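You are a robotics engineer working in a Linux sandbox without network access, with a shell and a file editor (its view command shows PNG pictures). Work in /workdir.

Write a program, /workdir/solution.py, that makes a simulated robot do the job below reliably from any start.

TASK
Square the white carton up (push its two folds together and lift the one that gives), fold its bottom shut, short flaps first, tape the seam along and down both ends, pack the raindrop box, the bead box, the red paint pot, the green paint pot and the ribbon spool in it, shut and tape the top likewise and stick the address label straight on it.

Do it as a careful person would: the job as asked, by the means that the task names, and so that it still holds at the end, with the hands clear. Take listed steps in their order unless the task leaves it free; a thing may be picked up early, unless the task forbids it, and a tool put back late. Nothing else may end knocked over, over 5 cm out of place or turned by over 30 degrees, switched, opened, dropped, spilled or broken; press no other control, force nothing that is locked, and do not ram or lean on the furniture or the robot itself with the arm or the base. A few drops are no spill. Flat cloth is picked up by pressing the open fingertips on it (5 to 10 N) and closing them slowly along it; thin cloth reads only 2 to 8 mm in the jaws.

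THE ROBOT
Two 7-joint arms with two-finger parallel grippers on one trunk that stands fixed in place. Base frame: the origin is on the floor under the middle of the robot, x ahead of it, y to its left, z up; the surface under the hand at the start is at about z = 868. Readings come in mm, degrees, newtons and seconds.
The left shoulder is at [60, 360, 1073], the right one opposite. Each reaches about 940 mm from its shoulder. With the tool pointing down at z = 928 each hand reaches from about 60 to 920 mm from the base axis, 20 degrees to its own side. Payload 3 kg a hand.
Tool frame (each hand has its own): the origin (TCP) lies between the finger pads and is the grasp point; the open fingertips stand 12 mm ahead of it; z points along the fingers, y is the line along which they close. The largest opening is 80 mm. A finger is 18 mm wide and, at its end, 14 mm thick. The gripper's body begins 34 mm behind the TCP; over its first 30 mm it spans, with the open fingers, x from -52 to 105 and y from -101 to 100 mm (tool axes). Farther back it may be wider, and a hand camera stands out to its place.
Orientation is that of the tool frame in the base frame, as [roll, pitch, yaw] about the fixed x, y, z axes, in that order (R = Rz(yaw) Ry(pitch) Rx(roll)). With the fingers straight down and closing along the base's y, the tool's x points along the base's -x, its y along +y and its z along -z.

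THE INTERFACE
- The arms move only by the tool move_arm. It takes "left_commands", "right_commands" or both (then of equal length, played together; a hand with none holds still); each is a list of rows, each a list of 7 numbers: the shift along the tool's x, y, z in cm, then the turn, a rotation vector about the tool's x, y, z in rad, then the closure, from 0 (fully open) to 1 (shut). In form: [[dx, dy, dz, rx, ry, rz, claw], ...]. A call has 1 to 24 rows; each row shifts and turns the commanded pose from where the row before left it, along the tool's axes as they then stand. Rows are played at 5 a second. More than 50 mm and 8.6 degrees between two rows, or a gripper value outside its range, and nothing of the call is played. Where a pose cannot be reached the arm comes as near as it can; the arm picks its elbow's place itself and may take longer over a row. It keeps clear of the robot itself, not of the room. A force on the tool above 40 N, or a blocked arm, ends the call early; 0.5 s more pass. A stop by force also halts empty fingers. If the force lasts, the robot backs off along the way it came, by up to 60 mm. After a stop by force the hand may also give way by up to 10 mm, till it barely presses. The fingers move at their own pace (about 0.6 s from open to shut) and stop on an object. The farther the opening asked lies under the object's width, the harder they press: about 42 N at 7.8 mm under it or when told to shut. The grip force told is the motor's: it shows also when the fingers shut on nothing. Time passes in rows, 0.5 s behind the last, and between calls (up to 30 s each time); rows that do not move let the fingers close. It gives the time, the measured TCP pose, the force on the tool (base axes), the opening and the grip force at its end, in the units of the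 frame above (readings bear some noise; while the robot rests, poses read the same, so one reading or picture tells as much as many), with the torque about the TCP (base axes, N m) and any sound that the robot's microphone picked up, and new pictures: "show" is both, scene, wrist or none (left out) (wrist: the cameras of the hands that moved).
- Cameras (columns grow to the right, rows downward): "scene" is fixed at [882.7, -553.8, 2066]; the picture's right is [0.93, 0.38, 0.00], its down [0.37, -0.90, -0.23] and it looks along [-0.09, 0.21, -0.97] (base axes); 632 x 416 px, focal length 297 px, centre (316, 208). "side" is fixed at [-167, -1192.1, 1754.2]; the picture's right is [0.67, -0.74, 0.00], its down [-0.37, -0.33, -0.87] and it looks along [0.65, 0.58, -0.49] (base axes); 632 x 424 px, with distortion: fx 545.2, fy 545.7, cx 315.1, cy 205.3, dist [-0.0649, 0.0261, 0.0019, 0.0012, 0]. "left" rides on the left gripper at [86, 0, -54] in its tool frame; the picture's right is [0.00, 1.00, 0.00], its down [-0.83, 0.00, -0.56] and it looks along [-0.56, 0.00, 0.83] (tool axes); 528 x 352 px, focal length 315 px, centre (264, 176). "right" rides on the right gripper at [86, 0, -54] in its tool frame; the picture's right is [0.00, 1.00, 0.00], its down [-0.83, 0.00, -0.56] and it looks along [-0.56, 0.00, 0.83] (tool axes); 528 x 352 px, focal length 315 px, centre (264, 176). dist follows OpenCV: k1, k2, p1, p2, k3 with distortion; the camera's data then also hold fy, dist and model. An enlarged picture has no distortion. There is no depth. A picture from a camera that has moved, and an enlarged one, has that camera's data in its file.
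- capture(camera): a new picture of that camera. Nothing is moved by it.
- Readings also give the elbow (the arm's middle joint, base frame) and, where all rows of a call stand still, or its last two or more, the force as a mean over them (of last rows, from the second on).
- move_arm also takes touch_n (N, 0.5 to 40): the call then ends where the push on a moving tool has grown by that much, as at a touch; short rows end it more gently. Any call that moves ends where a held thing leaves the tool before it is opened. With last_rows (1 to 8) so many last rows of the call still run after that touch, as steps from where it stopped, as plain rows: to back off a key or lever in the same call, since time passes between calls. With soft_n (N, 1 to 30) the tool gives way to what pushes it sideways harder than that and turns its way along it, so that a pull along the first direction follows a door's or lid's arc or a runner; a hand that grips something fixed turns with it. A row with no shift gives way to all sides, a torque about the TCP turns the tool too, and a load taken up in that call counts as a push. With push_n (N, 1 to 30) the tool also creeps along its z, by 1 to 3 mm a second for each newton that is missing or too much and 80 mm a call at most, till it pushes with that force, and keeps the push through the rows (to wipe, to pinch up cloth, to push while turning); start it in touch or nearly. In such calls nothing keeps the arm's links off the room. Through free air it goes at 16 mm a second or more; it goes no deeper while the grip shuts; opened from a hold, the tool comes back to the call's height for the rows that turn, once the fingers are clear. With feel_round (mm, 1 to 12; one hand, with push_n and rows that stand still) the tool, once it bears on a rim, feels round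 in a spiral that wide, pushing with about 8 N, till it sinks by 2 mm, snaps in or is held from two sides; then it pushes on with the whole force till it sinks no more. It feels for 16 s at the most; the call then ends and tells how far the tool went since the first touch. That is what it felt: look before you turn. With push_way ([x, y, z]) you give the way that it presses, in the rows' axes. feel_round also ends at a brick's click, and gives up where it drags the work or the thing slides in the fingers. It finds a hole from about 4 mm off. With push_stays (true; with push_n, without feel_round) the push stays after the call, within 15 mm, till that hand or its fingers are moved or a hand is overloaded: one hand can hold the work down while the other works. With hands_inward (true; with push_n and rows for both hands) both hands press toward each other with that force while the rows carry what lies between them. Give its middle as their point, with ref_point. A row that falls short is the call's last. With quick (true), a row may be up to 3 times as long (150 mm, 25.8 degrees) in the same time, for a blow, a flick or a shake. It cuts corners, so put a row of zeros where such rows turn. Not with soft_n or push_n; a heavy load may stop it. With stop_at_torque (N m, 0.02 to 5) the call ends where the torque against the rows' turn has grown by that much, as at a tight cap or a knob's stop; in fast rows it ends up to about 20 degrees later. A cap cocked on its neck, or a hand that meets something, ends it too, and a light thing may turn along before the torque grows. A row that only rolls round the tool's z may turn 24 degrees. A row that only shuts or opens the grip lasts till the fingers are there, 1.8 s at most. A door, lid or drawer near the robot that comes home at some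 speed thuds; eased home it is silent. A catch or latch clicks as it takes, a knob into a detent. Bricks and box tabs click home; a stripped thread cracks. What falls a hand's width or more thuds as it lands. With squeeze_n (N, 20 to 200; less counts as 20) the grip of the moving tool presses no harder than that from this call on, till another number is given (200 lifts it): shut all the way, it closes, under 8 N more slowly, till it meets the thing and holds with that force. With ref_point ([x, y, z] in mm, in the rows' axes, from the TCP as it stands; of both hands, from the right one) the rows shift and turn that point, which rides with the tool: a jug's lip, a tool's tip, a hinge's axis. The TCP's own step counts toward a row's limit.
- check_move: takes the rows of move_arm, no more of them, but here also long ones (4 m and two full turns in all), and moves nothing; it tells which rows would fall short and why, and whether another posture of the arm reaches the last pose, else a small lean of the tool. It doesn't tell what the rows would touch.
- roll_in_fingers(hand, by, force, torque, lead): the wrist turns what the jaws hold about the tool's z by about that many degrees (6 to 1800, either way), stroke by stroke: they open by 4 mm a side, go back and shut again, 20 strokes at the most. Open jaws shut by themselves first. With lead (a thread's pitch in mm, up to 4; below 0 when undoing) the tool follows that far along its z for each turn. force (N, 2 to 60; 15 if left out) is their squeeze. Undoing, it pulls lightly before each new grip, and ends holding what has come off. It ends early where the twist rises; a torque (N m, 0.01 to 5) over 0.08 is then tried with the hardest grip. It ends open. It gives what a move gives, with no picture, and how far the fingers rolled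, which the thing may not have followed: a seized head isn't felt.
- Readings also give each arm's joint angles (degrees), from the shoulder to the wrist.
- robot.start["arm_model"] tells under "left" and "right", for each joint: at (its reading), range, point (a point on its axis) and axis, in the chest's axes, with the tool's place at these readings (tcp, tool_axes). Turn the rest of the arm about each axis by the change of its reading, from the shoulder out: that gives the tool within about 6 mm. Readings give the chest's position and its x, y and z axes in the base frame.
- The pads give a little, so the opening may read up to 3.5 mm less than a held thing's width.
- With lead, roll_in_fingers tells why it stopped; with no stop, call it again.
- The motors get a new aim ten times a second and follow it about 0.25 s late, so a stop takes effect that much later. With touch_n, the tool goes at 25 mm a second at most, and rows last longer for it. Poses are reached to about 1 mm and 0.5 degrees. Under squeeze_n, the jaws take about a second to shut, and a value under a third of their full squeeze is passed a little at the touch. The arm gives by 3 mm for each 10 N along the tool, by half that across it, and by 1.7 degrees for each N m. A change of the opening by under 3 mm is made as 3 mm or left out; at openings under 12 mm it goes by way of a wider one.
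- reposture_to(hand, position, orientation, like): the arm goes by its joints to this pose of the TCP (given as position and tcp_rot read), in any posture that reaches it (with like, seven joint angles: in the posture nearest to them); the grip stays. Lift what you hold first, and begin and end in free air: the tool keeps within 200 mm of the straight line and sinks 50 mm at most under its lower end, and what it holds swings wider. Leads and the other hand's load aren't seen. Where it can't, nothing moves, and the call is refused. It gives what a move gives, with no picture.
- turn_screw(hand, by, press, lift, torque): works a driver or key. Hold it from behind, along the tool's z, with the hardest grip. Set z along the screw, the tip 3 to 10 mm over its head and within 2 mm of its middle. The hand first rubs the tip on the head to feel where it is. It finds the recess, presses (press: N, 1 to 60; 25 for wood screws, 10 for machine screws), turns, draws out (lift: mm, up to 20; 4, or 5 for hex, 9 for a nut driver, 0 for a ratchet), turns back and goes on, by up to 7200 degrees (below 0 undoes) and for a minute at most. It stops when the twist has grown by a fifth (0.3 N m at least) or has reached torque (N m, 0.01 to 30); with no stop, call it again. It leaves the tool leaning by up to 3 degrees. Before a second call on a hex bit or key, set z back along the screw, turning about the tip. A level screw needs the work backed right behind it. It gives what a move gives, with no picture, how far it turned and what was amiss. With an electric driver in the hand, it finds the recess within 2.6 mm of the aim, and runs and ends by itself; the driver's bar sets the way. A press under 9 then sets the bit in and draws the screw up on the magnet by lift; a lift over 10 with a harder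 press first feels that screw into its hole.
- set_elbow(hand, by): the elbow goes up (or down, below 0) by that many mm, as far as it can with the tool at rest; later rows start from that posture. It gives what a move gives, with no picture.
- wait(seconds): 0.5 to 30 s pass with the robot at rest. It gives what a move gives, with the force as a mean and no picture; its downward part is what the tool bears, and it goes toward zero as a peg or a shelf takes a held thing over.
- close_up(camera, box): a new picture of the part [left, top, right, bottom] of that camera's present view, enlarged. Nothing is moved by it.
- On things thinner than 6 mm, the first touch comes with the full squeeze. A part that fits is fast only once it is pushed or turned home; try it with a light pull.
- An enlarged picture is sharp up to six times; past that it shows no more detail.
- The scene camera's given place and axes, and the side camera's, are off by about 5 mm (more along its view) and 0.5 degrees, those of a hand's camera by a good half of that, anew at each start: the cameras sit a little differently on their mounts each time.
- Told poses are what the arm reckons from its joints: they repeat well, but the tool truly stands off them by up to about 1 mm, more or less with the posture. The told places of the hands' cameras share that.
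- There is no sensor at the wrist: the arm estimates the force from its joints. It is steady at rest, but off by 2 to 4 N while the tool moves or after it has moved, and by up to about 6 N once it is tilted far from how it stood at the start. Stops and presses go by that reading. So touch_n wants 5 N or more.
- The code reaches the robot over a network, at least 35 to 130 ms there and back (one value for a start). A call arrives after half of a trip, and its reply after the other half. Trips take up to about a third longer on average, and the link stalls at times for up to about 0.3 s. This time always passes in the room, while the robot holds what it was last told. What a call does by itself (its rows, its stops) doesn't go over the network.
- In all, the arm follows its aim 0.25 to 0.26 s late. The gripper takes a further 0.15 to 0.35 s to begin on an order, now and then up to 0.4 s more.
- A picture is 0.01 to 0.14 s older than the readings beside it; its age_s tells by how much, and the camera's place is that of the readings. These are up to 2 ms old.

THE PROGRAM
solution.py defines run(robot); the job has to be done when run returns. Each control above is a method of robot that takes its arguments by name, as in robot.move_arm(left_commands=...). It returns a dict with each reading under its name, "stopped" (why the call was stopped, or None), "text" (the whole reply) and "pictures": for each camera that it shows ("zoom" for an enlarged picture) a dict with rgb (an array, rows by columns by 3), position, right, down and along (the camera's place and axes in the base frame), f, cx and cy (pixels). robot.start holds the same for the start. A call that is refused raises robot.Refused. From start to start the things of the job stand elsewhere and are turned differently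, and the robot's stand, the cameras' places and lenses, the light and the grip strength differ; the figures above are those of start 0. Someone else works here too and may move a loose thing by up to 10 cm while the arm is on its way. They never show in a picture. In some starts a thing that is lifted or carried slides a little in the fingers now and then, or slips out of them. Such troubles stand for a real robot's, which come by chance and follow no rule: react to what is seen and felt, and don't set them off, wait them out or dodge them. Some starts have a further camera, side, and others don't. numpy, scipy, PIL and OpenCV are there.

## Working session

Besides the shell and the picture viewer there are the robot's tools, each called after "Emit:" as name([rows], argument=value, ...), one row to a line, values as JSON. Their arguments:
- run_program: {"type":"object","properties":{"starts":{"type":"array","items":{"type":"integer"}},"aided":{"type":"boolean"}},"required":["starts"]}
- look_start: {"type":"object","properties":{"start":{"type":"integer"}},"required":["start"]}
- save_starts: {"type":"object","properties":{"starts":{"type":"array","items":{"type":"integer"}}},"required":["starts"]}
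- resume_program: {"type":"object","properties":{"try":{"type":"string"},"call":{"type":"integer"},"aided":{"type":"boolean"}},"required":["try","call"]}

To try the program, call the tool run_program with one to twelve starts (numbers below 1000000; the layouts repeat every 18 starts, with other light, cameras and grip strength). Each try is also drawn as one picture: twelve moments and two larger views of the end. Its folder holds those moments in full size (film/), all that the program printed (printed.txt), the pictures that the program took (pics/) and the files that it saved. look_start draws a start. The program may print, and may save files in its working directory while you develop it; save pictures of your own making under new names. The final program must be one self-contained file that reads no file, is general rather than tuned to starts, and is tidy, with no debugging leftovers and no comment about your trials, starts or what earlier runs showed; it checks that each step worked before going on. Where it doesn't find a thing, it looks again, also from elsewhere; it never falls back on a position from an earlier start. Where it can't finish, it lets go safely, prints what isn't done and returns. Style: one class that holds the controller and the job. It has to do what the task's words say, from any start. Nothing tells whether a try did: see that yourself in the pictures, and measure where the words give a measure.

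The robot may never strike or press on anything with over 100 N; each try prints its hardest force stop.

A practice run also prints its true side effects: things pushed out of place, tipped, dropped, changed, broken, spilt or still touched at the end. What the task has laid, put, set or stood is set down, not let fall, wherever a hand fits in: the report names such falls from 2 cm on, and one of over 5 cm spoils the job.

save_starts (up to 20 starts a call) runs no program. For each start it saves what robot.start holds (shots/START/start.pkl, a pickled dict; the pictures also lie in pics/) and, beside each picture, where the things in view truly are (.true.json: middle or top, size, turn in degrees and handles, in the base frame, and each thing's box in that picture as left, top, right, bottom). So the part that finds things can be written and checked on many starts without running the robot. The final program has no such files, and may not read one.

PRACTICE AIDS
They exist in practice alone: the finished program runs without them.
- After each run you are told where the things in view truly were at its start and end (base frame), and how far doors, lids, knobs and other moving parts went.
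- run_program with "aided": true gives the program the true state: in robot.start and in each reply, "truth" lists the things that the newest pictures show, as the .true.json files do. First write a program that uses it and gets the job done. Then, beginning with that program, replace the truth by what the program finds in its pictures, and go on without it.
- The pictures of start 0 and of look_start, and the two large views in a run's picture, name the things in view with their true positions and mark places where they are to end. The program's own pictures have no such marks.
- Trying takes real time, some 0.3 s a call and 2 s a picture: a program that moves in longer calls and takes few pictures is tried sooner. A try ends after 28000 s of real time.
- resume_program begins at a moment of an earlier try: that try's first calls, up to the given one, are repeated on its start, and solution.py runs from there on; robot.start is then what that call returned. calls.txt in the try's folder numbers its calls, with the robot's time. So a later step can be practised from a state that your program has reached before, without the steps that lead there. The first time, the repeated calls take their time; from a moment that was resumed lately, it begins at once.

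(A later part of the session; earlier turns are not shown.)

```bash
cd /workdir; sed -n 420,800p solution.py
```

```text
        homes = {hand: vec(380, 480 * SIDE[hand], 1230) for hand in hands}
        homes = {hand: home for hand, home in homes.items() if norm(self.aim[hand][0] - home) > 5}
        for hand in homes:
            self.rise(hand, 1160)
        if homes:
            self.move(mm=48, **{hand: self.swing(hand, home, 0) for hand, home in homes.items()})
        for hand, home in homes.items():
            if np.abs(self.joints(hand) - PARKED).max() > 15:
                self.reposture(hand, home, down(), PARKED)
                continue
            (p, R), (aimed_p, aimed_R) = self.pose(hand), self.aim[hand]
            if norm(p - aimed_p) > 2.5 or norm(R - aimed_R) > 0.012:
                self.settle(hand)

    def withdraw(self):
        """After a setback: sets down what is pinched between the hands, draws them back and parks them."""
        if self.pinch_half:
            sink = self.aim["left"][0][2] - BENCH - TURN_PINCH
            self.move(mm=10, options={"touch_n": 6}, **{hand: [(self.aim[hand][0] - sink * Z,)] for hand in HANDS})
            self.pinch_half = None
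        for hand in HANDS:
            p, R = self.aim[hand]
            self.move(mm=15, **{hand: [(None, None, max(self.opening[hand], 20))] * 3 + [(p - 60 * R[:, 2],)]})
        self.park(*HANDS)

    def at(self, x, y, z, R=None, opening=None, back=0):
        """Way point in the carton's frame, z from the long flaps' hinges."""
        middle, yaw = self.carton
        M = turn(Z, yaw)
        p = vec(middle[0], middle[1], BENCH + self.top) + M @ vec(x, y, z)
        if R is None:
            return p
        return p - back * (M @ R)[:, 2], M @ R, opening

    # ---------------------------------------------------------------- planning

    def feeder_outline(self):
        return outline(*self.label, -60, 82, -61, 61)

    def thing_outline(self, name):
        width, length = self.size[name][:2]
        return outline(*self.things[name], -length / 2, length / 2, -width / 2, width / 2)

    def choose_places(self):
        """Where the carton is squared up, taped and packed, clear of the rest and in reach."""
        feeder = self.feeder_outline()
        roll = self.gun[0] + turn(Z, self.gun[1]) @ GUN_ROLL
        behind_gun = outline(vec(self.edge + 385, roll[1]), 0, 0, 200, -300, 150)

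        def station(x, y):
            """Turned so that the right arm is neither folded up at one end nor stretched at the other."""
            return vec(x, y, BENCH), 10 + (580 - x) / 10 + (y + 190) / 25

        def room(place):
            middle, yaw = place
            body = outline(middle, yaw, *BODY)
            return min(body[:, 0].min() - self.edge + 10,
                       gap(body, feeder) - 20,
                       gap(outline(middle, yaw, 0, 200, -35, 35), feeder) - 10,
                       gap(outline(middle, yaw, 100, 260, -280, 0), behind_gun),
                       body[:, 1].min() - roll[1] - 260,
                       spare("left", middle + turn(Z, yaw) @ vec(40, LONG_HINGE, 300)) - 10,
                       middle[0] - 520, 652 - middle[0], 25) - abs(middle[1] + 200) / 50

        self.station = max((station(x, y) for x in range(510, 670, 4) for y in range(-290, -60, 5)), key=room)
        y = self.station[0][1]

        def rightmost(x, z, least):
            """The farthest place to the right, from `least` on, that the left hand has in reach."""
            return next(y for y in np.arange(least, 300, 5) if spare("left", vec(x, y, BENCH + z)) > 15)

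        x = max(self.edge + 112, 505)       # close to the robot, a full quarter turn would bring the arms together
        self.packing = vec(x, rightmost(x + 43, 245, y), BENCH), min(90 + (x - 600) / 8, 90)
        x = self.edge + 100
        self.squaring = vec(x, rightmost(x, 190, roll[1] + 142 - FLAT[2] + 135) - 135, BENCH), 0

    # ------------------------------------------------------------ small things

    def hand_room(self, p, yaw, opening, obstacles):
        """Room round a hand that points down with its TCP at p; obstacles: (outline, top)."""
        reach = opening / 2
        parts = [((-9, 9, reach, reach + 15), -TIP), ((-9, 9, -reach - 15, -reach), -TIP),
                 ((-11, 11, -reach - 26, reach + 26), 14), ((-20, 20, -101, 101), 34),
                 ((20, 52, -17, 17), 43), ((-110, -20, -13, 13), 48), ((-56, 56, -56, 56), 105)]
        return min([gap(outline(p, yaw, *box), shape) for box, height in parts
                    for shape, top in obstacles if top + 3 > p[2] + height], default=99)

    def obstacles(self, but=None):
        found = [(outline(*self.label, *box), BENCH + LABEL_HEIGHT + 2) for box in (FEEDER, LABEL)]
        found.append((outline(vec(self.edge, self.left_end - 6), 0, 0, 500, 0, 400), BENCH + 250))
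        found += [(self.thing_outline(name), BENCH + self.size[name][2])
                  for name in self.things if name != but]
        if self.carton is not None:
            found.append((outline(*self.carton, *BODY), BENCH + 200))
        return found

    def grasp(self, name, by, packing):
        """TCP, yaw and the thing's width between the jaws, with the hand turned `by` on it."""
        width, length, height, is_round = self.size[name]
        middle, lie = self.things[name]
        under, _, off_centre = PACKED[name][1:] if packing else (LOWEST, 0, 0)
        p = middle - turn(Z, lie + by) @ X * (off_centre if self.size[name] == THINGS[name] else 0)
        p[2] = BENCH + max(height - 9, 24, LOWEST - under)      # any lower, a pad would jam in the spool
        return p, lie + by, width if is_round or by % 180 == 0 else length

    def choose_grasp(self, name, hands, packing):
        """The roomiest grasp: its room, the hand and its turn on the thing."""
        width, length, _, is_round = self.size[name]
        obstacles = self.obstacles(but=name)

        def rated(hand, by):
            p, yaw, span = self.grasp(name, by, packing)
            room = self.hand_room(p, yaw, span + 16, obstacles)
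            return min(room, 14) + self.comfort(hand, p, yaw) - (0 if span == width else 5), room, hand, by

        turns = range(PACKED[name][2] if packing else 0, 360, 10 if is_round else 180 if packing or length > 70 else 90)
        return max(rated(hand, by) for hand in hands for by in turns)[1:]

    def comfort(self, hand, p, yaw):
        """Falls as a hand that points down nears the end of its reach or of its wrist's range."""
        return (min(spare(hand, p + 110 * Z) - 10, 0) / 2 + min(self.unwound(hand, p, yaw)[1] - 40, 0) / 3
                - abs(wrap(yaw)) / 200 - norm(p - SHOULDER[hand]) / 200)

    def drag(self, hand, start, yaw, end, end_yaw, opening):
        """Slides a thing along the bench under the fingertips, which bear on its top at `start`."""
        lean = leaning(hand, start + 80 * Z, yaw)
        p = start - TIP * down(yaw) @ lean @ Z
        self.travel(hand, start, yaw, opening)
        self.move(mm=25, **{hand: [(p + 68 * Z, down(yaw) @ lean)]})
        if self.descend(hand, p + 8 * Z) and self.feel(hand, -Z, 8, 18, step=1):
            self.move(mm=10, deg=2, **{hand: [(self.aim[hand][0] + (end - start) * (1, 1, 0), down(end_yaw) @ lean)]})
        self.rise(hand, start[2] + 110)

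    def drag_clear(self, name, hands, packing):
        """Slides a thing to where the hand has room and reach to grip it."""
        (middle, lie), obstacles = self.things[name], self.obstacles(but=name)

        def worth(step):
            gaps = []
            for part in (0.5, 1):
                self.things[name] = middle + part * step, lie
                gaps += [gap(self.thing_outline(name), shape) for shape, _ in obstacles]
            return (min(self.choose_grasp(name, hands, packing)[0], 14) + 2 * min(*gaps, 10) - norm(step) / 50
                    + 10 * min(middle[0] + step[0] - self.edge - 45, 0)
                    + min(max(spare(hand, middle + step + 110 * Z) for hand in hands) - 10, 0) / 2)

        def ease(hand, yaw):
            return (min(self.hand_room(p + 4 * Z, yaw, 8, obstacles) for p in (top, top + step)) / 4
                    + min(spare(hand, top + 80 * Z, down(yaw) @ leaning(hand, top + 80 * Z, yaw) @ Z), 0)
                    + self.comfort(hand, top, yaw))

        step = max((turn(Z, way) @ X * far for way in range(0, 360, 30) for far in (30, 55, 80)), key=worth)
        self.things[name] = middle + step, lie
        top = middle + self.size[name][2] * Z
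        _, hand, yaw = max((ease(hand, yaw), hand, yaw) for hand in hands for yaw in range(0, 360, 15))
        self.drag(hand, top, yaw, top + step, yaw, 8)

    def in_the_way(self, name, hands):
        """A neighbour that can be picked up and without which there is room to grip the thing for packing."""
        for other in [each for each in self.things if each != name]:
            place = self.things.pop(other)
            room = self.choose_grasp(name, hands, True)[0]
            self.things[other] = place
            if min(room, self.choose_grasp(other, hands, False)[0]) > 4:
                return other
        return None

    def make_room(self, name, hand, hands, packing):
        """For a thing that the hand does not fit round: moves the carton, a neighbour or the thing itself."""
        place = self.carton
        if place is not None and gap(self.thing_outline(name), outline(*place, *BODY)) < 40:
            self.place_carton((place[0] - 55 * Y, place[1]), OPEN)
            self.set_aside(name, hands)
            self.place_carton(place, OPEN)
        elif neighbour := packing and self.in_the_way(name, hands):
            self.set_aside(neighbour, hands)
        else:
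            self.drag_clear(name, (hand,), packing)

    def take(self, name, hands, packing=False):
        """Picks a thing up; tells the hand, the grasp and the thing's width in it."""
        for tries in range(10):
            room, hand, by = self.choose_grasp(name, hands, packing)
            self.park(*(other for other in HANDS if other != hand))
            p, yaw, span = self.grasp(name, by, packing)
            self.travel(hand, p, yaw, span + 16)
            close = self.hand_room(p + 80 * Z, yaw, span + 16, self.obstacles(but=name)) > 3
            self.move(**{hand: [(p + 80 * Z if close else None,)] * 3})
            (middle, lie), size = self.things[name], self.size[name]
            found = self.see_thing(name, [self.view(hand)], around(middle, 120))
            if not found:
                self.find_thing(name, hand)
                continue
            self.things[name] = found[0], 0 if self.size[name][3] else lie + wrap(found[1] - lie, 180)
            if norm(found[0] - middle) > 15 or abs(self.things[name][1] - lie) > 15 or self.size[name] != size:
                continue
            if spare(hand, p + 60 * Z) < 0:
                self.drag_clear(name, hands, packing)
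                continue
            if room < 3:
                self.make_room(name, hand, hands, packing)
                continue
            p, yaw, _ = self.grasp(name, by, packing)
            self.move(**{hand: [(p + 60 * Z, down(yaw))]})
            if self.descend(hand, p):
                self.jaws(hand, SHUT_ON_THING)
                self.rise(hand, p[2] + 15)
                if self.holds(hand, span) or name in self.fallen and self.carries(hand):
                    return hand, p, yaw, span
                self.move(mm=12, options={"touch_n": 6}, **{hand: [(p,)]})
                self.jaws(hand, span + 16)
            if tries > 2:
                self.fallen.add(name)
        raise Stuck(f"could not pick up the {name}")

    def set_down(self, hand, p, above=14):
        """Lowers what the hand holds to p, or till it bears, and lets go."""
        if self.descend(hand, p + above * Z):
            self.feel(hand, -Z, 3, above + 1, step=2.5)
        self.jaws(hand, min(self.width(hand) + 12, 80))

    def zones(self):
        """The parts of the bench that the work on the carton takes up from now on."""
        zones = [outline(*self.station, -175, 230, -200, 175), outline(*self.packing, -140, 175, -160, 125)]
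        if self.carton is None:
            zones += [outline(*self.flat, -160, 160, -330, 130), outline(*self.squaring, -170, 170, -340, 165),
                      outline(vec(self.edge + 120, self.station[0][1]), 0, -170, 170, -170, 170)]
        return zones

    def free_spot(self, name, hand, span):
        """Where, and with which yaw, a hand can leave a thing for the left one to pick up again."""
        obstacles, zones = self.obstacles(but=name), self.zones()
        length = sum(self.size[name][:2]) - span

        def worth(place):
            p, yaw = vec(place[0], place[1], BENCH + 20), place[2]
            shape = outline(p, yaw, -length / 2, length / 2, -span / 2, span / 2)
            apart = min(gap(shape, other) for other, _ in obstacles)
            room = self.hand_room(p, yaw, span + 16, obstacles)
            lack = min(apart - 8, room - 5, self.unwound(hand, p, yaw)[1] - 15,
                       *(spare(each, p + 110 * Z) - 10 for each in (hand, "left")), 0)
            return (100 * lack + 10 * min(*(gap(shape, zone) - 10 for zone in zones), 0)
                    + min(apart, 42) + min(room, 14) + self.comfort(hand, p, yaw) - place[1] / 50)

        x, y, yaw = max(itertools.product(np.arange(45, 300, 15) + self.edge, np.arange(-60, self.left_end - 50, 15),
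                                          (0, 90, 180, -90)), key=worth)
        return vec(x, y, BENCH), yaw

    def set_aside(self, name, hands):
        hand, p, _, span = self.take(name, hands)
        spot, yaw = self.free_spot(name, hand, span)
        self.travel(hand, spot, yaw)
        if self.carries(hand):
            self.set_down(hand, vec(spot[0], spot[1], p[2]))
        if self.aim[hand][0][2] > p[2] + 20:
            self.fallen.add(name)
        self.things[name] = vec(*self.aim[hand][0][:2], BENCH), yaw + (0 if span == self.size[name][0] else 90)

    def clear_bench(self):
        """Moves the things that lie where the carton is to be worked on, or out of reach."""
        for name in sorted(self.things, key=lambda n: -self.things[n][0][1]):
            for _ in range(3):
                self.find_thing(name, "left" if self.things[name][0][1] > -150 else "right")
                if (min(gap(self.thing_outline(name), zone) for zone in self.zones()) > 0
                        and spare("left", self.things[name][0] + 135 * Z) > 5):
                    break
                self.set_aside(name, HANDS)
        self.park(*HANDS)

    # ------------------------------------------------------------- squaring up

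    def slide_flat(self):
        """Slides the flat carton under the fingertips to where both hands reach its folds."""
        goal = self.squaring[0]
        for _ in range(5):
            self.find_flat()
            middle, yaw = self.flat
            if norm((middle - goal)[:2]) < 12 and abs(yaw) < 2.5:
                return
            spot = vec(0, -100, 16)
            self.drag("right", middle + turn(Z, yaw) @ spot, yaw, goal + spot, 0, 80)
            self.flat = goal, 0
        raise Stuck("could not slide the flat carton into place")

    def square_up(self):
        """Pushes the folds together, lifts the right one, and takes the tube between the hands."""
        middle, yaw = self.flat
        M = turn(Z, yaw)

        def at(y, z, R=None, opening=None):
            return vec(middle[0], middle[1], BENCH) + M @ vec(0, y, z), None if R is None else M @ R, opening

        straddle = turn(X, 10) @ down()
        self.must(left=self.swing("left", at(FLAT[3] + 20, 130)[0], yaw - 90, 40))
        self.must(right=self.swing("right", at(FLAT[2] + 26, 130)[0], yaw, 80) + [(None,)] * 2)
        if not self.stayed(self.flat, self.flat_shape, "white", *HANDS):
            raise Stuck("the flat carton has moved")
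        self.must(mm=20, left=[at(FLAT[3] + 20, 70)], right=[at(FLAT[2] + 26, 70, straddle)])
        if not (self.descend("left", at(FLAT[3] + 20, 15.5)[0]) and self.descend("right", at(FLAT[2] + 26, 23.2)[0])):
            raise Stuck("something is in the way at the flat carton's folds")
        if not self.squeeze(M @ Y, 24, 32):
            raise Stuck("the flat carton's folds were not felt")
        touch = {hand: (M.T @ (self.pose(hand)[0] - middle))[1] for hand in HANDS}
        give = {hand: (M.T @ (self.aim[hand][0] - middle))[1] - touch[hand] for hand in HANDS}

        def lift(*angles):
            """From 64 degrees on the wall bears on the left hand's housing, which goes along."""
            ways = {"left": [], "right": []}
            for angle in angles:
                s, c = sincos(angle)
                share = np.interp(angle, (10, 20, 50, 70), (1, 0.6, 0.3, 0.1))
                lean = np.interp(angle, (10, 55), (0, 10))
                along = 76 * (vec(*sincos(max(angle, 64))) - sincos(64))
                ways["left"].append(at(touch["left"] + share * give["left"] + lean * 0.3 - along[1],
                                       15.5 + lean * 0.4 + along[0], turn(X, -lean) @ down(-90)))
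                ways["right"].append(at(touch["right"] + share * give["right"] + 200 * (1 - c),
                                        16 + 200 * s - min(angle / 20, 2)))
            self.must(mm=8, **ways)

        lift(5, 10)
        lift(20, 30, 40, 50)
        lift(60, 70)
        lift(80, 86)
        if self.feel("right", -Z, 6, 14, step=1) is None:
            raise Stuck("the carton did not come up")
        wall = touch["right"] - 37 + 190
        far = wall + 2 * HALF_LONG
        self.must(mm=10, left=[at(far + 65, 40)])
        self.must(left=[at(far + 110, 190, down(-90)), at(far + 125, 190, down(), 62),
                        at(far + 50, PINCH, frame(-Y, -X))])
        self.must(mm=8, left=[at(far + TIP + 1, PINCH)])

        def swung(tilt, opening, z):
            """The right hand turns level while its outer finger keeps the wall up."""
            R = turn(X, tilt) @ down()
            corner = R @ vec(0, -opening / 2, TIP)
            return at(wall - 1 - corner[1] - max(tilt - 90, 0) / 4, z - corner[2], R, opening)

        self.must(mm=8, deg=5, right=[swung(*pose) for pose in (
            (25, 70, 191), (45, 45, 190), (70, 28, 190), (97, 28, 190), (97, 14, 188), (97, 0, 186),
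            (97, 0, 186), (90, 0, 186), (90, 20, 167), (90, 40, 147), (90, 62, PINCH - 31), (90, 62, PINCH - 31))])
        if not self.squeeze(M @ Y, 7, 14):
            raise Stuck("the squared carton was not felt between the hands")

    def squeeze(self, across, newtons, limit):
        """Brings the hands together till they press with that force."""
        def push():
            return (self.force("left") - self.force("right")) @ across / 2

        before, gone = push(), 0
        while gone < limit:
            missing = newtons - (push() - before)
            if missing <= 0:
                return True
            step = float(np.clip(missing * 0.16, 0.5, 2))
            self.shift(left=-across * step, right=across * step)
            gone += step
        return False

    def carry(self, middle, yaw, roll, tilt=0, mm=25):
        """Moves what is pinched between the hands; at roll 0 their cameras are on top."""
        half = self.pinch_half
        ways = {}
        for hand in HANDS:
            R = turn(Z, yaw) @ turn(Y, roll) @ frame(-SIDE[hand] * Y, Z) @ turn(Y, -tilt)
            tip = middle + turn(Z, yaw) @ Y * SIDE[hand] * (half + 9 * abs(sincos(tilt)[0]))
            ways[hand] = [(tip - TIP * R[:, 2], R)]
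        self.must(mm=mm, deg=6, **ways)

    def pinch_middle(self):
        tips = [self.aim[hand][0] + TIP * self.aim[hand][1][:, 2] for hand in HANDS]
        return (tips[0] + tips[1]) / 2, norm(tips[0] - tips[1]) / 2

    def lower_pinched(self, across):
        """Sets what is pinched down on the bench and draws the hands back."""
        before = self.force("left")[2] + self.force("right")[2]
        for _ in range(14):
            self.shift(left=-1.5 * Z, right=-1.5 * Z)
            if self.force("left")[2] + self.force("right")[2] - before > 5:
                break
        self.pinch_half = None
```

```bash
cd /workdir; sed -n 800,1290p solution.py
```

```text
        self.pinch_half = None
        self.shift(mm=3, left=9 * across, right=-9 * across)
        self.shift(left=50 * across + 30 * Z, right=-50 * across + 30 * Z)

    def stand_up(self):
        """Stands the tube on its top flaps, and bends it past square once so that it stays."""
        middle, self.pinch_half = self.pinch_middle()
        goal = vec(self.edge + 120, self.station[0][1], BENCH)
        held = goal + vec(PINCH - HALF_WIDE, 0, 146 + 9)
        self.carry(vec(middle[0], middle[1], held[2] + 110), self.flat[1], -90)
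        self.carry(held + 110 * Z, 0, 0)
        self.carry(held, 0, 0)
        bends = [sincos(angle) for angle in (10, 20, 30, 40, 30, 20, 10, 0)]
        self.must(mm=15, **{hand: [(self.aim[hand][0] + SHORT_HINGE * vec((side - 1) * s, side * (c - 1), 0),)
                                   for s, c in bends] for hand, side in SIDE.items()})
        self.lower_pinched(Y)
        self.carton, self.top = (goal, 90), TOP_UPTURNED

    def erect(self):
        for _ in range(3):
            self.clear_bench()
            self.slide_flat()
            if self.attempt(self.square_up):
                self.stand_up()
                return
            self.withdraw()
        raise Stuck("could not square the carton up")

    def flap_grip(self, hand, splay=0, skew=0, lift=0, back=0):
        """Way point for jaws round that hand's long flap, bent outward by `splay`."""
        side = SIDE[hand]
        (s, c), (ahead, aside) = sincos(splay), sincos(skew)
        return self.at(side * (55 - LONG_HINGE * ahead), side * (LONG_HINGE * aside + FLAP_GRIP * s),
                       FLAP_GRIP * c + lift, turn(X, -side * splay) @ down(-90 - 90 * side), back=back)

    def grip_flaps(self):
        """Takes both long flaps. The palms bear on their edges first, so that the carton stays."""
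        splay, skew = -self.flaps[0], self.skew
        for hand in HANDS:
            above = self.flap_grip(hand, splay, skew, back=68)
            self.must(**{hand: self.swing(hand, above[0], self.carton[1] - 90 - 90 * SIDE[hand], 44) + [above]})
            self.true_up(hand)
            self.must(mm=15, **{hand: [self.flap_grip(hand, splay, skew, back=4)]})
        if all(self.feel(hand, self.aim[hand][1][:, 2], 3, 10) for hand in HANDS):
            self.must(**{hand: [(None, None, 0)] * 5 for hand in HANDS})
        if not all(1.5 < self.width(hand) < 8 for hand in HANDS):
            raise Stuck("a long flap is not in the jaws")

    def place_carton(self, place, flaps):
        """Carries the open carton there by its long flaps, squares it, and bends them as asked."""
        for slack in (1, 1, 1, 1.5, 2, 2):
            self.find_carton()
            middle, yaw = self.carton
            if (norm(middle - place[0]) < 12 * slack and abs(yaw - place[1]) < 5 * slack and abs(self.skew) < 5
                    and self.flaps == flaps):
                return
            if not self.attempt(self.grip_flaps):
                self.withdraw()
                continue
            if not self.attempt(lambda: self.carry_by_flaps(place, flaps)):
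                self.carton = vec(*self.pinch_middle()[0][:2], BENCH), self.heading("right")
                self.move(mm=4, options={"touch_n": 8}, **{hand: [(self.aim[hand][0] - 12 * Z,)] for hand in HANDS})
            self.must(**{hand: [(None, None, 44)] * 4 for hand in HANDS})
            for hand in HANDS[::-1]:
                self.shift(**{hand: -75 * self.aim[hand][1][:, 2]})
                self.park(hand)
        raise Stuck("could not set the carton square in its place")

    def carry_by_flaps(self, place, flaps):
        (middle, yaw), splay = self.carton, -self.flaps[0]
        ways = {hand: [self.flap_grip(hand, splay, self.skew, 12)] for hand in HANDS}
        for k in np.linspace(0, 1, 10)[1:]:
            self.carton = middle + (place[0] - middle) * k ** 2, yaw + (place[1] - yaw) * k
            for hand in HANDS:
                ways[hand].append(self.flap_grip(hand, splay, self.skew * (1 - k), 12))
        self.must(mm=15, deg=4, **ways)
        if self.top == TOP_UPTURNED and self.flaps == OPEN:
            self.train_creases()
        self.must(mm=4, **{hand: [self.flap_grip(hand, splay, lift=-1)] for hand in HANDS})
        if self.flaps != flaps:
            self.must(deg=7, **{hand: [self.flap_grip(hand, angle, lift=-1) for angle in (13, 26, 40, 28, 17)]
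                                for hand in HANDS})
            self.flaps = flaps

    def train_creases(self):
        """Folds the tube nearly flat the other way, after which it springs back to square."""
        poses = [(splay, 0) for splay in (9, 18, 26)] + [(26, skew) for skew in range(16, 81, 16)]
        self.must(mm=15, deg=5, **{hand: [self.flap_grip(hand, *pose, 12) for pose in poses + poses[-2::-1] + [(0, 0)]]
                                   for hand in HANDS})

    # ----------------------------------------------------------------- folding

    def on_long_flap(self, hand, angle, x, radius=72, off=0, tilt=None):
        """Way point for shut fingers on the outside of that hand's long flap."""
        side = SIDE[hand]
        s, c = sincos(angle)
        R = turn(X, -side * (90 - (np.clip(angle, 10, 55) if tilt is None else tilt))) @ down()
        return self.at(x, side * (LONG_HINGE - radius * s + (4 + off) * c),
                       radius * c + (4 + off) * s, R, 0, back=TIP)

    def fold_short_flaps(self):
        """Bears on each short flap's edge, so that the carton stays, and leads it in; holds both."""
        R = turn(X, 20) @ down(-90)
        self.must(right=self.swing("right", self.at(-90, -90, 145), self.carton[1] - 90, 0))
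        for end in (-1, 1)[len(OPEN) - len(self.flaps):]:
            def on_edge(angle, lift):
                """The hand leans back to reach the far flap while that is upright."""
                s, c = sincos(angle)
                lean = turn(Y, min(angle - 45, 0) / 4 if end > 0 else 0)
                return self.at(end * (SHORT_HINGE + 4 - (FLAP + 2) * s), 0, FLAP * c + lift, lean @ R, 0, back=TIP)

            for first in (0, 14, 28):
                self.must(mm=25, right=[on_edge(first, 20)])
                self.true_up("right")
                self.must(right=[on_edge(first, 5)])
                free = self.force("right")[2]
                gone = self.feel("right", -Z, 5, 11, step=1)
                if gone:
                    break
            lift = 5 - (gone or 5)
            for angle in range(first + 5, 21, 5):
                self.must(right=[on_edge(angle, lift)])
                lift += float(np.clip((self.force("right")[2] - free - 6) / 4, -1, 1))
            self.press(right=[on_edge(angle, lift) for angle in (30, 45, 60, 75, 90, 103)])
            self.must(mm=20, right=[on_edge(angle, lift) for angle, lift in ((80, 0), (60, 0), (45, 5), (45, 50))])
            self.flaps = self.flaps[:-1]
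        self.flaps = AJAR
        self.must(right=[self.at(0, 0, 115, R, 80, back=TIP)] * 3 + [self.at(0, 0, 80, R, back=TIP)])
        self.must(mm=8, right=[self.at(0, 0, 40, R, back=TIP), self.at(0, 0, 10, R, 56, back=TIP),
                               self.at(0, 2, 0, turn(X, 28) @ down(-90), back=TIP)])

    def fold_long_flaps(self):
        """Folds the left long flap over the short ones while they are held, then the right."""
        def flap(hand, angles, **how):
            return [self.on_long_flap(hand, angle, -64 if hand == "left" else 20, **how) for angle in angles]

        start = flap("left", [-20], off=50)[0]
        self.must(left=[(start[0] + 130 * Z, start[1], 0), start] + flap("left", [-20], off=10))
        self.press(left=flap("left", (0, 15, 30, 45, 60)))
        if self.aim["right"][0][2] < self.at(0, 0, 60)[2]:
            R = turn(X, 28) @ down(-90)
            self.must(mm=15, right=[self.at(0, -30, 70, R), self.at(0, -50, 160, R, 0)])
        self.press(left=flap("left", (75, 90)))
        start = flap("right", [-20], off=50)[0]
        self.must(right=[self.at(0, -200, 170, turn(X, 28) @ down()), (start[0] + 60 * Z, start[1])]
                  + flap("right", [-20], off=10))
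        self.press(right=flap("right", (0, 20, 40, 60, 75, 90), radius=60))
        self.robot.wait(seconds=12)     # creases take time to set; then both flaps spring back alike
        self.must(mm=10, left=flap("left", (75, 60)) + flap("left", [40], off=80),
                  right=flap("right", (75, 60), radius=60) + flap("right", [40], off=80))

    def press(self, **ways):
        """Goes through way points one by one, as far as the other arm allows, and gives up where a flap resists."""
        (hand, way), = ways.items()
        before = self.force(hand)
        for point in way:
            self.move(mm=8, **{hand: [point]})
            if self.reply["stopped"] or norm(self.force(hand) - before) > 22:
                raise Stuck("a flap is jammed")

    def fold_shut(self):
        self.place_carton(self.station, SPLAYED)
        steps = self.fold_short_flaps, self.fold_long_flaps
        for _ in range(3):
            if not self.attempt(*steps):
                self.withdraw()
            left, right = self.find_carton()[:2]
            if min(left, right) > 30:
                return
            if left > 30:
                steps = (self.fold_long_flaps,)
        raise Stuck("could not fold the flaps in")

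    # ------------------------------------------------------------------ taping

    def hold_flaps(self):
        """The left hand presses both long flaps flat at the seam's near end, leaning off the other arm's way."""
        R = turn(Z, -28) @ turn(Y, -30) @ down()
        self.must(left=[(vec(640, 80, 1210),)])     # with the arm stretched first, its elbow stays outside
        self.must(left=[self.at(-80, 0, 130, R, 80, back=TIP)] * 3)
        self.true_up("left")
        self.press(left=[self.at(-80, 0, z, R, opening, back=TIP)
                         for z, opening in ((57, 80), (38, 62), (18, 51), (5, 49))])
        if not self.feel("left", -Z, 12, 18, step=1):
            raise Stuck("the flaps were not felt")

    def take_gun(self):
        """Grips the handle with one finger slid up against the roll, which keeps the gun from twisting."""
        for _ in range(4):
            self.find_gun()
            self.reposture("right", *self.aim["right"], ELBOW_OUT)
            middle, yaw = self.gun
            nose = turn(Z, yaw) @ X
            p = middle + turn(Z, yaw) @ GUN_GRIP - 10 * nose
            self.must(right=self.swing("right", p + 110 * Z, yaw, 52) + [(p + 60 * Z, turn(Z, yaw) @ GUN_HAND)] * 3)
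            if (self.stayed(self.gun, self.gun_shape, "red", "right")
                    and self.move(mm=15, options={"touch_n": 10}, right=[(p,)])):
                self.jaws("right", GUN_HANDLE + 7)
                self.shift(mm=3, right=15 * nose)
                self.jaws("right", 0)
                if self.holds("right", GUN_HANDLE):
                    self.seated, self.sag = self.handle_width(), 0
                    return
                self.jaws("right", 52)
            self.shift(right=120 * Z)
        raise Stuck("could not pick up the tape gun")

    def check_gun(self):
        """Notes how far it has sagged in the jaws, which brings its handle nearer to the camera."""
        self.sag = 34 * math.log(self.handle_width() / self.seated)
        if abs(self.sag) > 6:
            raise Stuck("the tape gun has slipped in the jaws")

    def gun_tipping(self, place):
        """Way from lying to nearly upright with the nose on the bench; level, it would sag in the jaws."""
        middle, yaw = place
        start, end = middle + turn(Z, yaw) @ GUN_GRIP, vec(self.edge + 20, self.station[0][1] - 300, 0)
        way = []
        for k in np.linspace(0, 1, 9):
            G = turn(Z, yaw + (-5 - yaw) * k) @ turn(Y, 45 * k) @ turn(X, 60 * k)
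            p = start + (end - start) * k
            p[2] = BENCH + (G @ (GUN_GRIP - GUN_TOE))[2]
            way.append((p, G @ GUN_HAND))
        return way

    def roller_at(self, x, z, slope, y=0):
        """Way point that puts the gun's roller there; at slope 90 its nose points down.

        Beside the carton the gun is turned to the right, or its handle would meet the forearm."""
        s, c = sincos(slope)
        nose, roll = vec(c, 0, -s), vec(s, 0, c)
        G = turn(Z, (self.carton[1] + 5) * y / 270) @ np.column_stack([nose, roll, np.cross(nose, roll)])
        return self.at(*(vec(x, y, z) + G @ (GUN_GRIP - GUN_ROLLER)), G @ turn(Y, -self.sag) @ GUN_HAND, 0)

    def roll_on_end(self, end, first, last, slope):
        """Feels for an end wall and rolls along it, anew till the tape is heard to take on the first half.

        The gun gives in the jaws, so keeping it on the wall takes a growing lead."""
        lead = float(np.interp(self.reply["right_grip_force"], (22, 42), (15, 10))) * (1 if end > 0 else 0.7)
        for _ in range(4):
            self.must(mm=10, right=[self.roller_at(end * (ON_END + 9), first, slope)])
            gone = self.feel("right", turn(Z, self.carton[1]) @ X * -end, 5, 18) or 18
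            way = [self.roller_at(end * (ON_END + 9 - gone - k * lead), first + k * (last - first), slope)
                   for k in (0.55, 1)]
            self.heard = ""
            self.must(mm=8, right=way[:1])
            if "rip" in self.heard:
                self.must(mm=8, right=way[1:])
                return
            self.must(mm=10, right=[self.roller_at(end * (ON_END + 9), (first + last) / 2, slope)])
        raise Stuck("the tape does not stick")

    def roll_on_top(self, stops, z, free):
        """Rolls along the seam with an even force; tells the roller's last height."""
        for x in stops:
            self.must(mm=10, right=[self.roller_at(x, z, 84)])
            z += 0.2 * float(np.clip(self.force("right")[2] - free[2] - ROLLING, -6, 6))
        return z

    def roll_over_edge(self, z):
        """Tips the gun back over the near edge, with the shoulder turned so that the handle passes it."""
        for x, slope in ((HALF_LONG, 84), (ON_END - 7, 62), (ON_END - 3, 40)):
            self.must(mm=10, deg=6, right=[self.roller_at(-x, z, slope)])
            shoulder, lean = self.joints("right")[:2]
            if shoulder < -20 and 2.5 < abs(lean) < 9:      # the upper arm is nearly upright, but not quite
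                self.swivel("right", shoulder + 8)
        self.must(mm=10, deg=6, right=[self.roller_at(-ON_END - 8, 8, 30), self.roller_at(-ON_END - 9, -4, 27)])

    def roll_tape(self):
        """Up the far end, along the seam, down the near end, and off."""
        far, near = ON_END, -ON_END
        self.must(mm=25, deg=5, right=self.gun_tipping(self.gun))
        for stop in ((-20, TOP_UPTURNED - 20 - self.top, 45, -270), (70, 30, 65, -150), (far + 10, 26, 72)):
            self.way_back.insert(0, self.roller_at(*stop))
            self.must(mm=25, deg=5, right=self.way_back[:1])
            self.check_gun()
        beside = self.way_back[1:]
        self.way_back.insert(0, self.roller_at(far + 10, 0, 78))
        self.must(mm=20, right=[self.way_back[0], self.roller_at(far + 10, -TAPE_END, 84),
                                self.roller_at(far + 9, -TAPE_END, 90)])
        free = self.force("right")
        self.roll_on_end(1, -TAPE_END, 0, 91)
        self.heard = ""
        self.must(mm=8, right=[self.roller_at(far, 2, 90), self.roller_at(far - 3, 20, 84)])
        self.way_back = [self.roller_at(40, 45, 80)] + beside
        self.check_gun()
        self.must(mm=8, right=[self.roller_at(HALF_LONG - 11, 20, 84)])
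        gone = self.feel("right", -Z, ROLLING - 2, 16, step=1)
        if gone is None:
            raise Stuck("the tape gun did not meet the carton's top")
        z = self.roll_on_top((HALF_LONG - 16, 85, 55, 20, -20), 20 - gone, free)
        self.shift(left=15 * Z, right=2 * Z)       # pressed at rest, the gun would creep round in the jaws
        self.must(left=[self.at(-90, 100, 50, turn(Y, -30) @ down(), 0),
                        self.on_long_flap("left", 90, 0, 20, off=20, tilt=40),
                        self.on_long_flap("left", 90, 0, 20, off=4, tilt=40)])
        self.feel("left", -Z, 18, 14)
        z = self.roll_on_top((-24, -55, -85, -HALF_LONG + 10), z, free)
        self.way_back = [self.roller_at(near - 105, -TAPE_END + 15, 78), self.roller_at(-200, -20, 70, y=-150),
                         self.roller_at(-90, -20, 45, y=-270)]
        self.roll_over_edge(z + 6)
        whole = "snap" not in self.heard
        self.roll_on_end(-1, -16, -TAPE_END, 27)
        self.must(mm=6, deg=4, right=[self.roller_at(near - 4, -TAPE_END, 30), self.roller_at(near - 5, -TAPE_END, 50)])
        self.must(mm=20, right=self.way_back[:1])
        if not whole:
            raise Stuck("the tape parted")

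    def lay_gun(self, way):
        """Takes the gun along the way, as far as it stays in the jaws, and lets go."""
        for point in way:
            if self.holds("right", GUN_HANDLE):
                self.move(mm=25, deg=5, right=[point])
        self.way_back = []
        self.move(right=[(None, None, 52)] * 4 + [(self.aim["right"][0] + 120 * Z,)])

    def tidy_gun(self, home):
        """Slides the gun to its place, if it has come to lie elsewhere."""
        for _ in range(3):
            self.find_gun()
            if norm(self.gun[0] - home[0]) < 22 and abs(self.gun[1] - home[1]) < 12:
                break
            self.take_gun()
            self.lay_gun(self.gun_tipping(home)[:1])
        self.park("right")

    def tape(self):
        """Tapes the seam and puts the gun back; if the gun slips out, it is picked up where it fell."""
        home = None
        for _ in range(5):
            if not self.attempt(self.fetch_carton):
                self.withdraw()
                self.find_carton()
            self.find_gun()
            done = self.attempt(self.hold_flaps)
            if done:
                self.take_gun()
                home = home or self.gun
                done = self.attempt(self.roll_tape)
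                self.lay_gun(self.way_back + self.gun_tipping(home)[::-1])
            self.move(left=[(self.aim["left"][0] + 80 * Z,)])
            self.flaps = ()
            self.find_carton()
            if done and self.tape_shows():
                self.tidy_gun(home)
                return
            self.flaps = AJAR
            self.find_carton()
        raise Stuck("could not tape the seam")

    # ------------------------------------------------------ turning and packing

    def pinch_height(self):
        return TURN_PINCH if self.top == TOP_UPRIGHT else TOP_UPTURNED + 2 - TURN_PINCH

    def lean_hands(self, *leans, mm=25):
        """Takes both hands through (roll, tilt) pairs, high over the carton's place."""
        middle, yaw = self.carton
        for lean in leans:
            self.carry(vec(min(middle[0], 560), middle[1], BENCH + 265), yaw, *lean, mm=mm)

    def pinch_carton(self, *leans):
        """Lifts the carton between the hands by its long walls."""
        (middle, yaw), (roll, tilt) = self.carton, leans[-1]
        self.pinch_half = HALF_WIDE + 70
        self.lean_hands(*leans, mm=40)
        self.pinch_half = HALF_WIDE + 25
        held = middle + self.pinch_height() * Z
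        self.carry(held + 60 * Z, yaw, roll, tilt)
        self.pinch_half = HALF_WIDE + 4
        self.carry(held, yaw, roll, tilt)
        if not self.squeeze(turn(Z, yaw) @ Y, 10, 16):
            raise Stuck("the carton was not felt between the hands")
        self.pinch_half = self.pinch_middle()[1] - 9 * abs(sincos(tilt)[0])
        self.carry(held + 40 * Z, yaw, roll, tilt, mm=12)

    def stand_carton(self, place, lean):
        """Sets the pinched carton down there."""
        middle, yaw = self.carton = place
        across = turn(Z, yaw) @ Y
        self.carry(middle + (self.pinch_height() + 60) * Z, yaw, *lean)
        self.carry(middle + (self.pinch_height() + 8) * Z, yaw, *lean, mm=12)
        self.lower_pinched(across)
        self.shift(left=40 * across + 140 * Z, right=-40 * across + 140 * Z)

    def fetch_carton(self):
        """Brings the folded carton back to where it is taped, if it has been pushed off."""
        if norm(self.carton[0] - self.station[0]) > 30 or abs(self.carton[1] - self.station[1]) > 11:
            steep = -180, -72
            self.pinch_carton(steep)
            self.stand_carton(self.station, steep)
            self.find_carton()

    def turn_over(self):
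        """Rolls the carton onto its taped bottom."""
        self.pinch_carton((-90, 0), (-180, -35))
        self.lean_hands((-180, -35), (-180, 0), (-90, 0), (0, 0), (0, 40))
        self.top, self.flaps = TOP_UPRIGHT, OPEN
        self.stand_carton(self.carton, (0, 40))

    def put_in(self, name):
        """Takes a thing to its spot in the carton, or to another if that is taken; else back to where it lay."""
        own, under = PACKED[name][:2]
        _, lay, lay_yaw, _ = self.take(name, ("left",), packing=True)
        height = max(lay[2] - BENCH, LOWEST)
        above = lay[2] - BENCH + under - height + 14

        def lowered(spot):
            """Tells how far over the floor the thing stays."""
            p = self.at(*spot[:2], FLOOR + height - self.top)
            if self.travel("left", p, self.carton[1] + spot[2]) and self.carries("left"):
                self.move(options={"touch_n": 12}, left=[(p + above * Z,)])
            if not self.carries("left"):
                self.fallen.add(name)
                self.things[name] = vec(*self.aim["left"][0][:2], BENCH), 0
                raise Stuck(f"the {name} slipped out")
            return self.aim["left"][0][2] - p[2]

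        over = {}
        for spot in (own, (1.1 * own[0], own[1] + 3, own[2]), *(other for other in SPOTS if other != own)):
            over[spot] = lowered(spot)
            if over[spot] < above + 1:
                self.set_down("left", self.aim["left"][0] - above * Z, above)
                if spot == own and name == "bead box" and self.size[name] == THINGS[name]:
                    self.push_back(height)
                return
        if lowered(min(over, key=over.get)) + FLOOR + self.size[name][2] < self.top - 6:
            self.jaws("left", min(self.width("left") + 12, 80))
        else:
            self.travel("left", lay, lay_yaw)
            self.set_down("left", lay)

    def push_back(self, height):
        """Pushes the bead box to the long wall, which makes room for the pots."""
        opening, z = self.opening["left"], FLOOR + height + 2 - self.top
        self.must(mm=8, left=[(self.at(0, 18, z),)] + [(None, None, 0)] * 4
                  + [(self.at(0, 42, z),), (self.at(0, 38, z),)] + [(None, None, opening)] * 4)

    def pack(self, name):
        for _ in range(4):
            self.attempt(lambda: self.put_in(name))
            self.rise("left", OVER_FLAPS)
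            if self.lies_inside(name):
                del self.things[name]
                return
            self.place_carton(self.packing, OPEN)
        raise Stuck(f"could not get the {name} into the carton")

    # --------------------------------------------------------------- labelling

    def clear_feeder(self):
        """Slides the shut carton out of the low way that the hand takes to the label."""
        lane = outline(*self.label, -245, 0, -30, 30), outline(*self.label, -165, 0, -60, 115)
        others = self.feeder_outline(), outline(*self.gun, -155, 160, -65, 65)

        def body(p):
            return outline(p, self.carton[1], *BODY)

        def worth(step):
            start, goal = self.carton[0], self.carton[0] + step
            return min(min(gap(body(goal), part) for part in lane) - 12,
                       min(gap(body(start + k * step), other) for k in (0.3, 0.6, 1) for other in others) - 12,
                       goal[0] - self.edge - 100, self.left_end - goal[1] - 230,
                       spare("left", goal + vec(48, LABEL_PLACE, 160)) - 8, 0) - norm(step) / 50

        for _ in range(3):
            middle, yaw = self.carton
            if min(gap(body(middle), part) for part in lane) > 0:
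                return
            step = max((vec(x, y, 0) for x in range(-100, 61, 10) for y in range(-150, 401, 10)), key=worth)
            top = middle + (self.top + 2) * Z
            self.drag("left", top, yaw, top + step, yaw, 80)
            self.carton = middle + step, yaw
            self.find_carton()

    def peel_label(self):
        """Pinches the label's overhanging end and draws it off the feeder."""
        for _ in range(3):
            self.find_label()
            middle, yaw = self.label
            M = turn(Z, yaw)

            def at(x, z, opening=None, slope=38):
                return middle + M @ vec(x - 60, 0, z), M @ frame(turn(Y, slope) @ X, Y), opening

            self.travel("left", at(-90, 170)[0], yaw - 90, 40)
            self.must(left=[at(-80, 120, slope=60), at(-50, 40), (None,)])
            self.true_up("left")
            self.must(mm=6, left=[at(-20, 2), at(4, 4), at(8, 19, 30), at(11, 24, 14)] + [(None, None, 0)] * 5)
            self.must(mm=8, left=[at(16, 42), at(26, 70), at(30, 100), at(10, 140)])
            self.must(left=[at(-70, 170)] * 3)
            if share([self.view("left")], "paper", self.label_shape((middle[0], middle[1], yaw))) < 0.3:
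```

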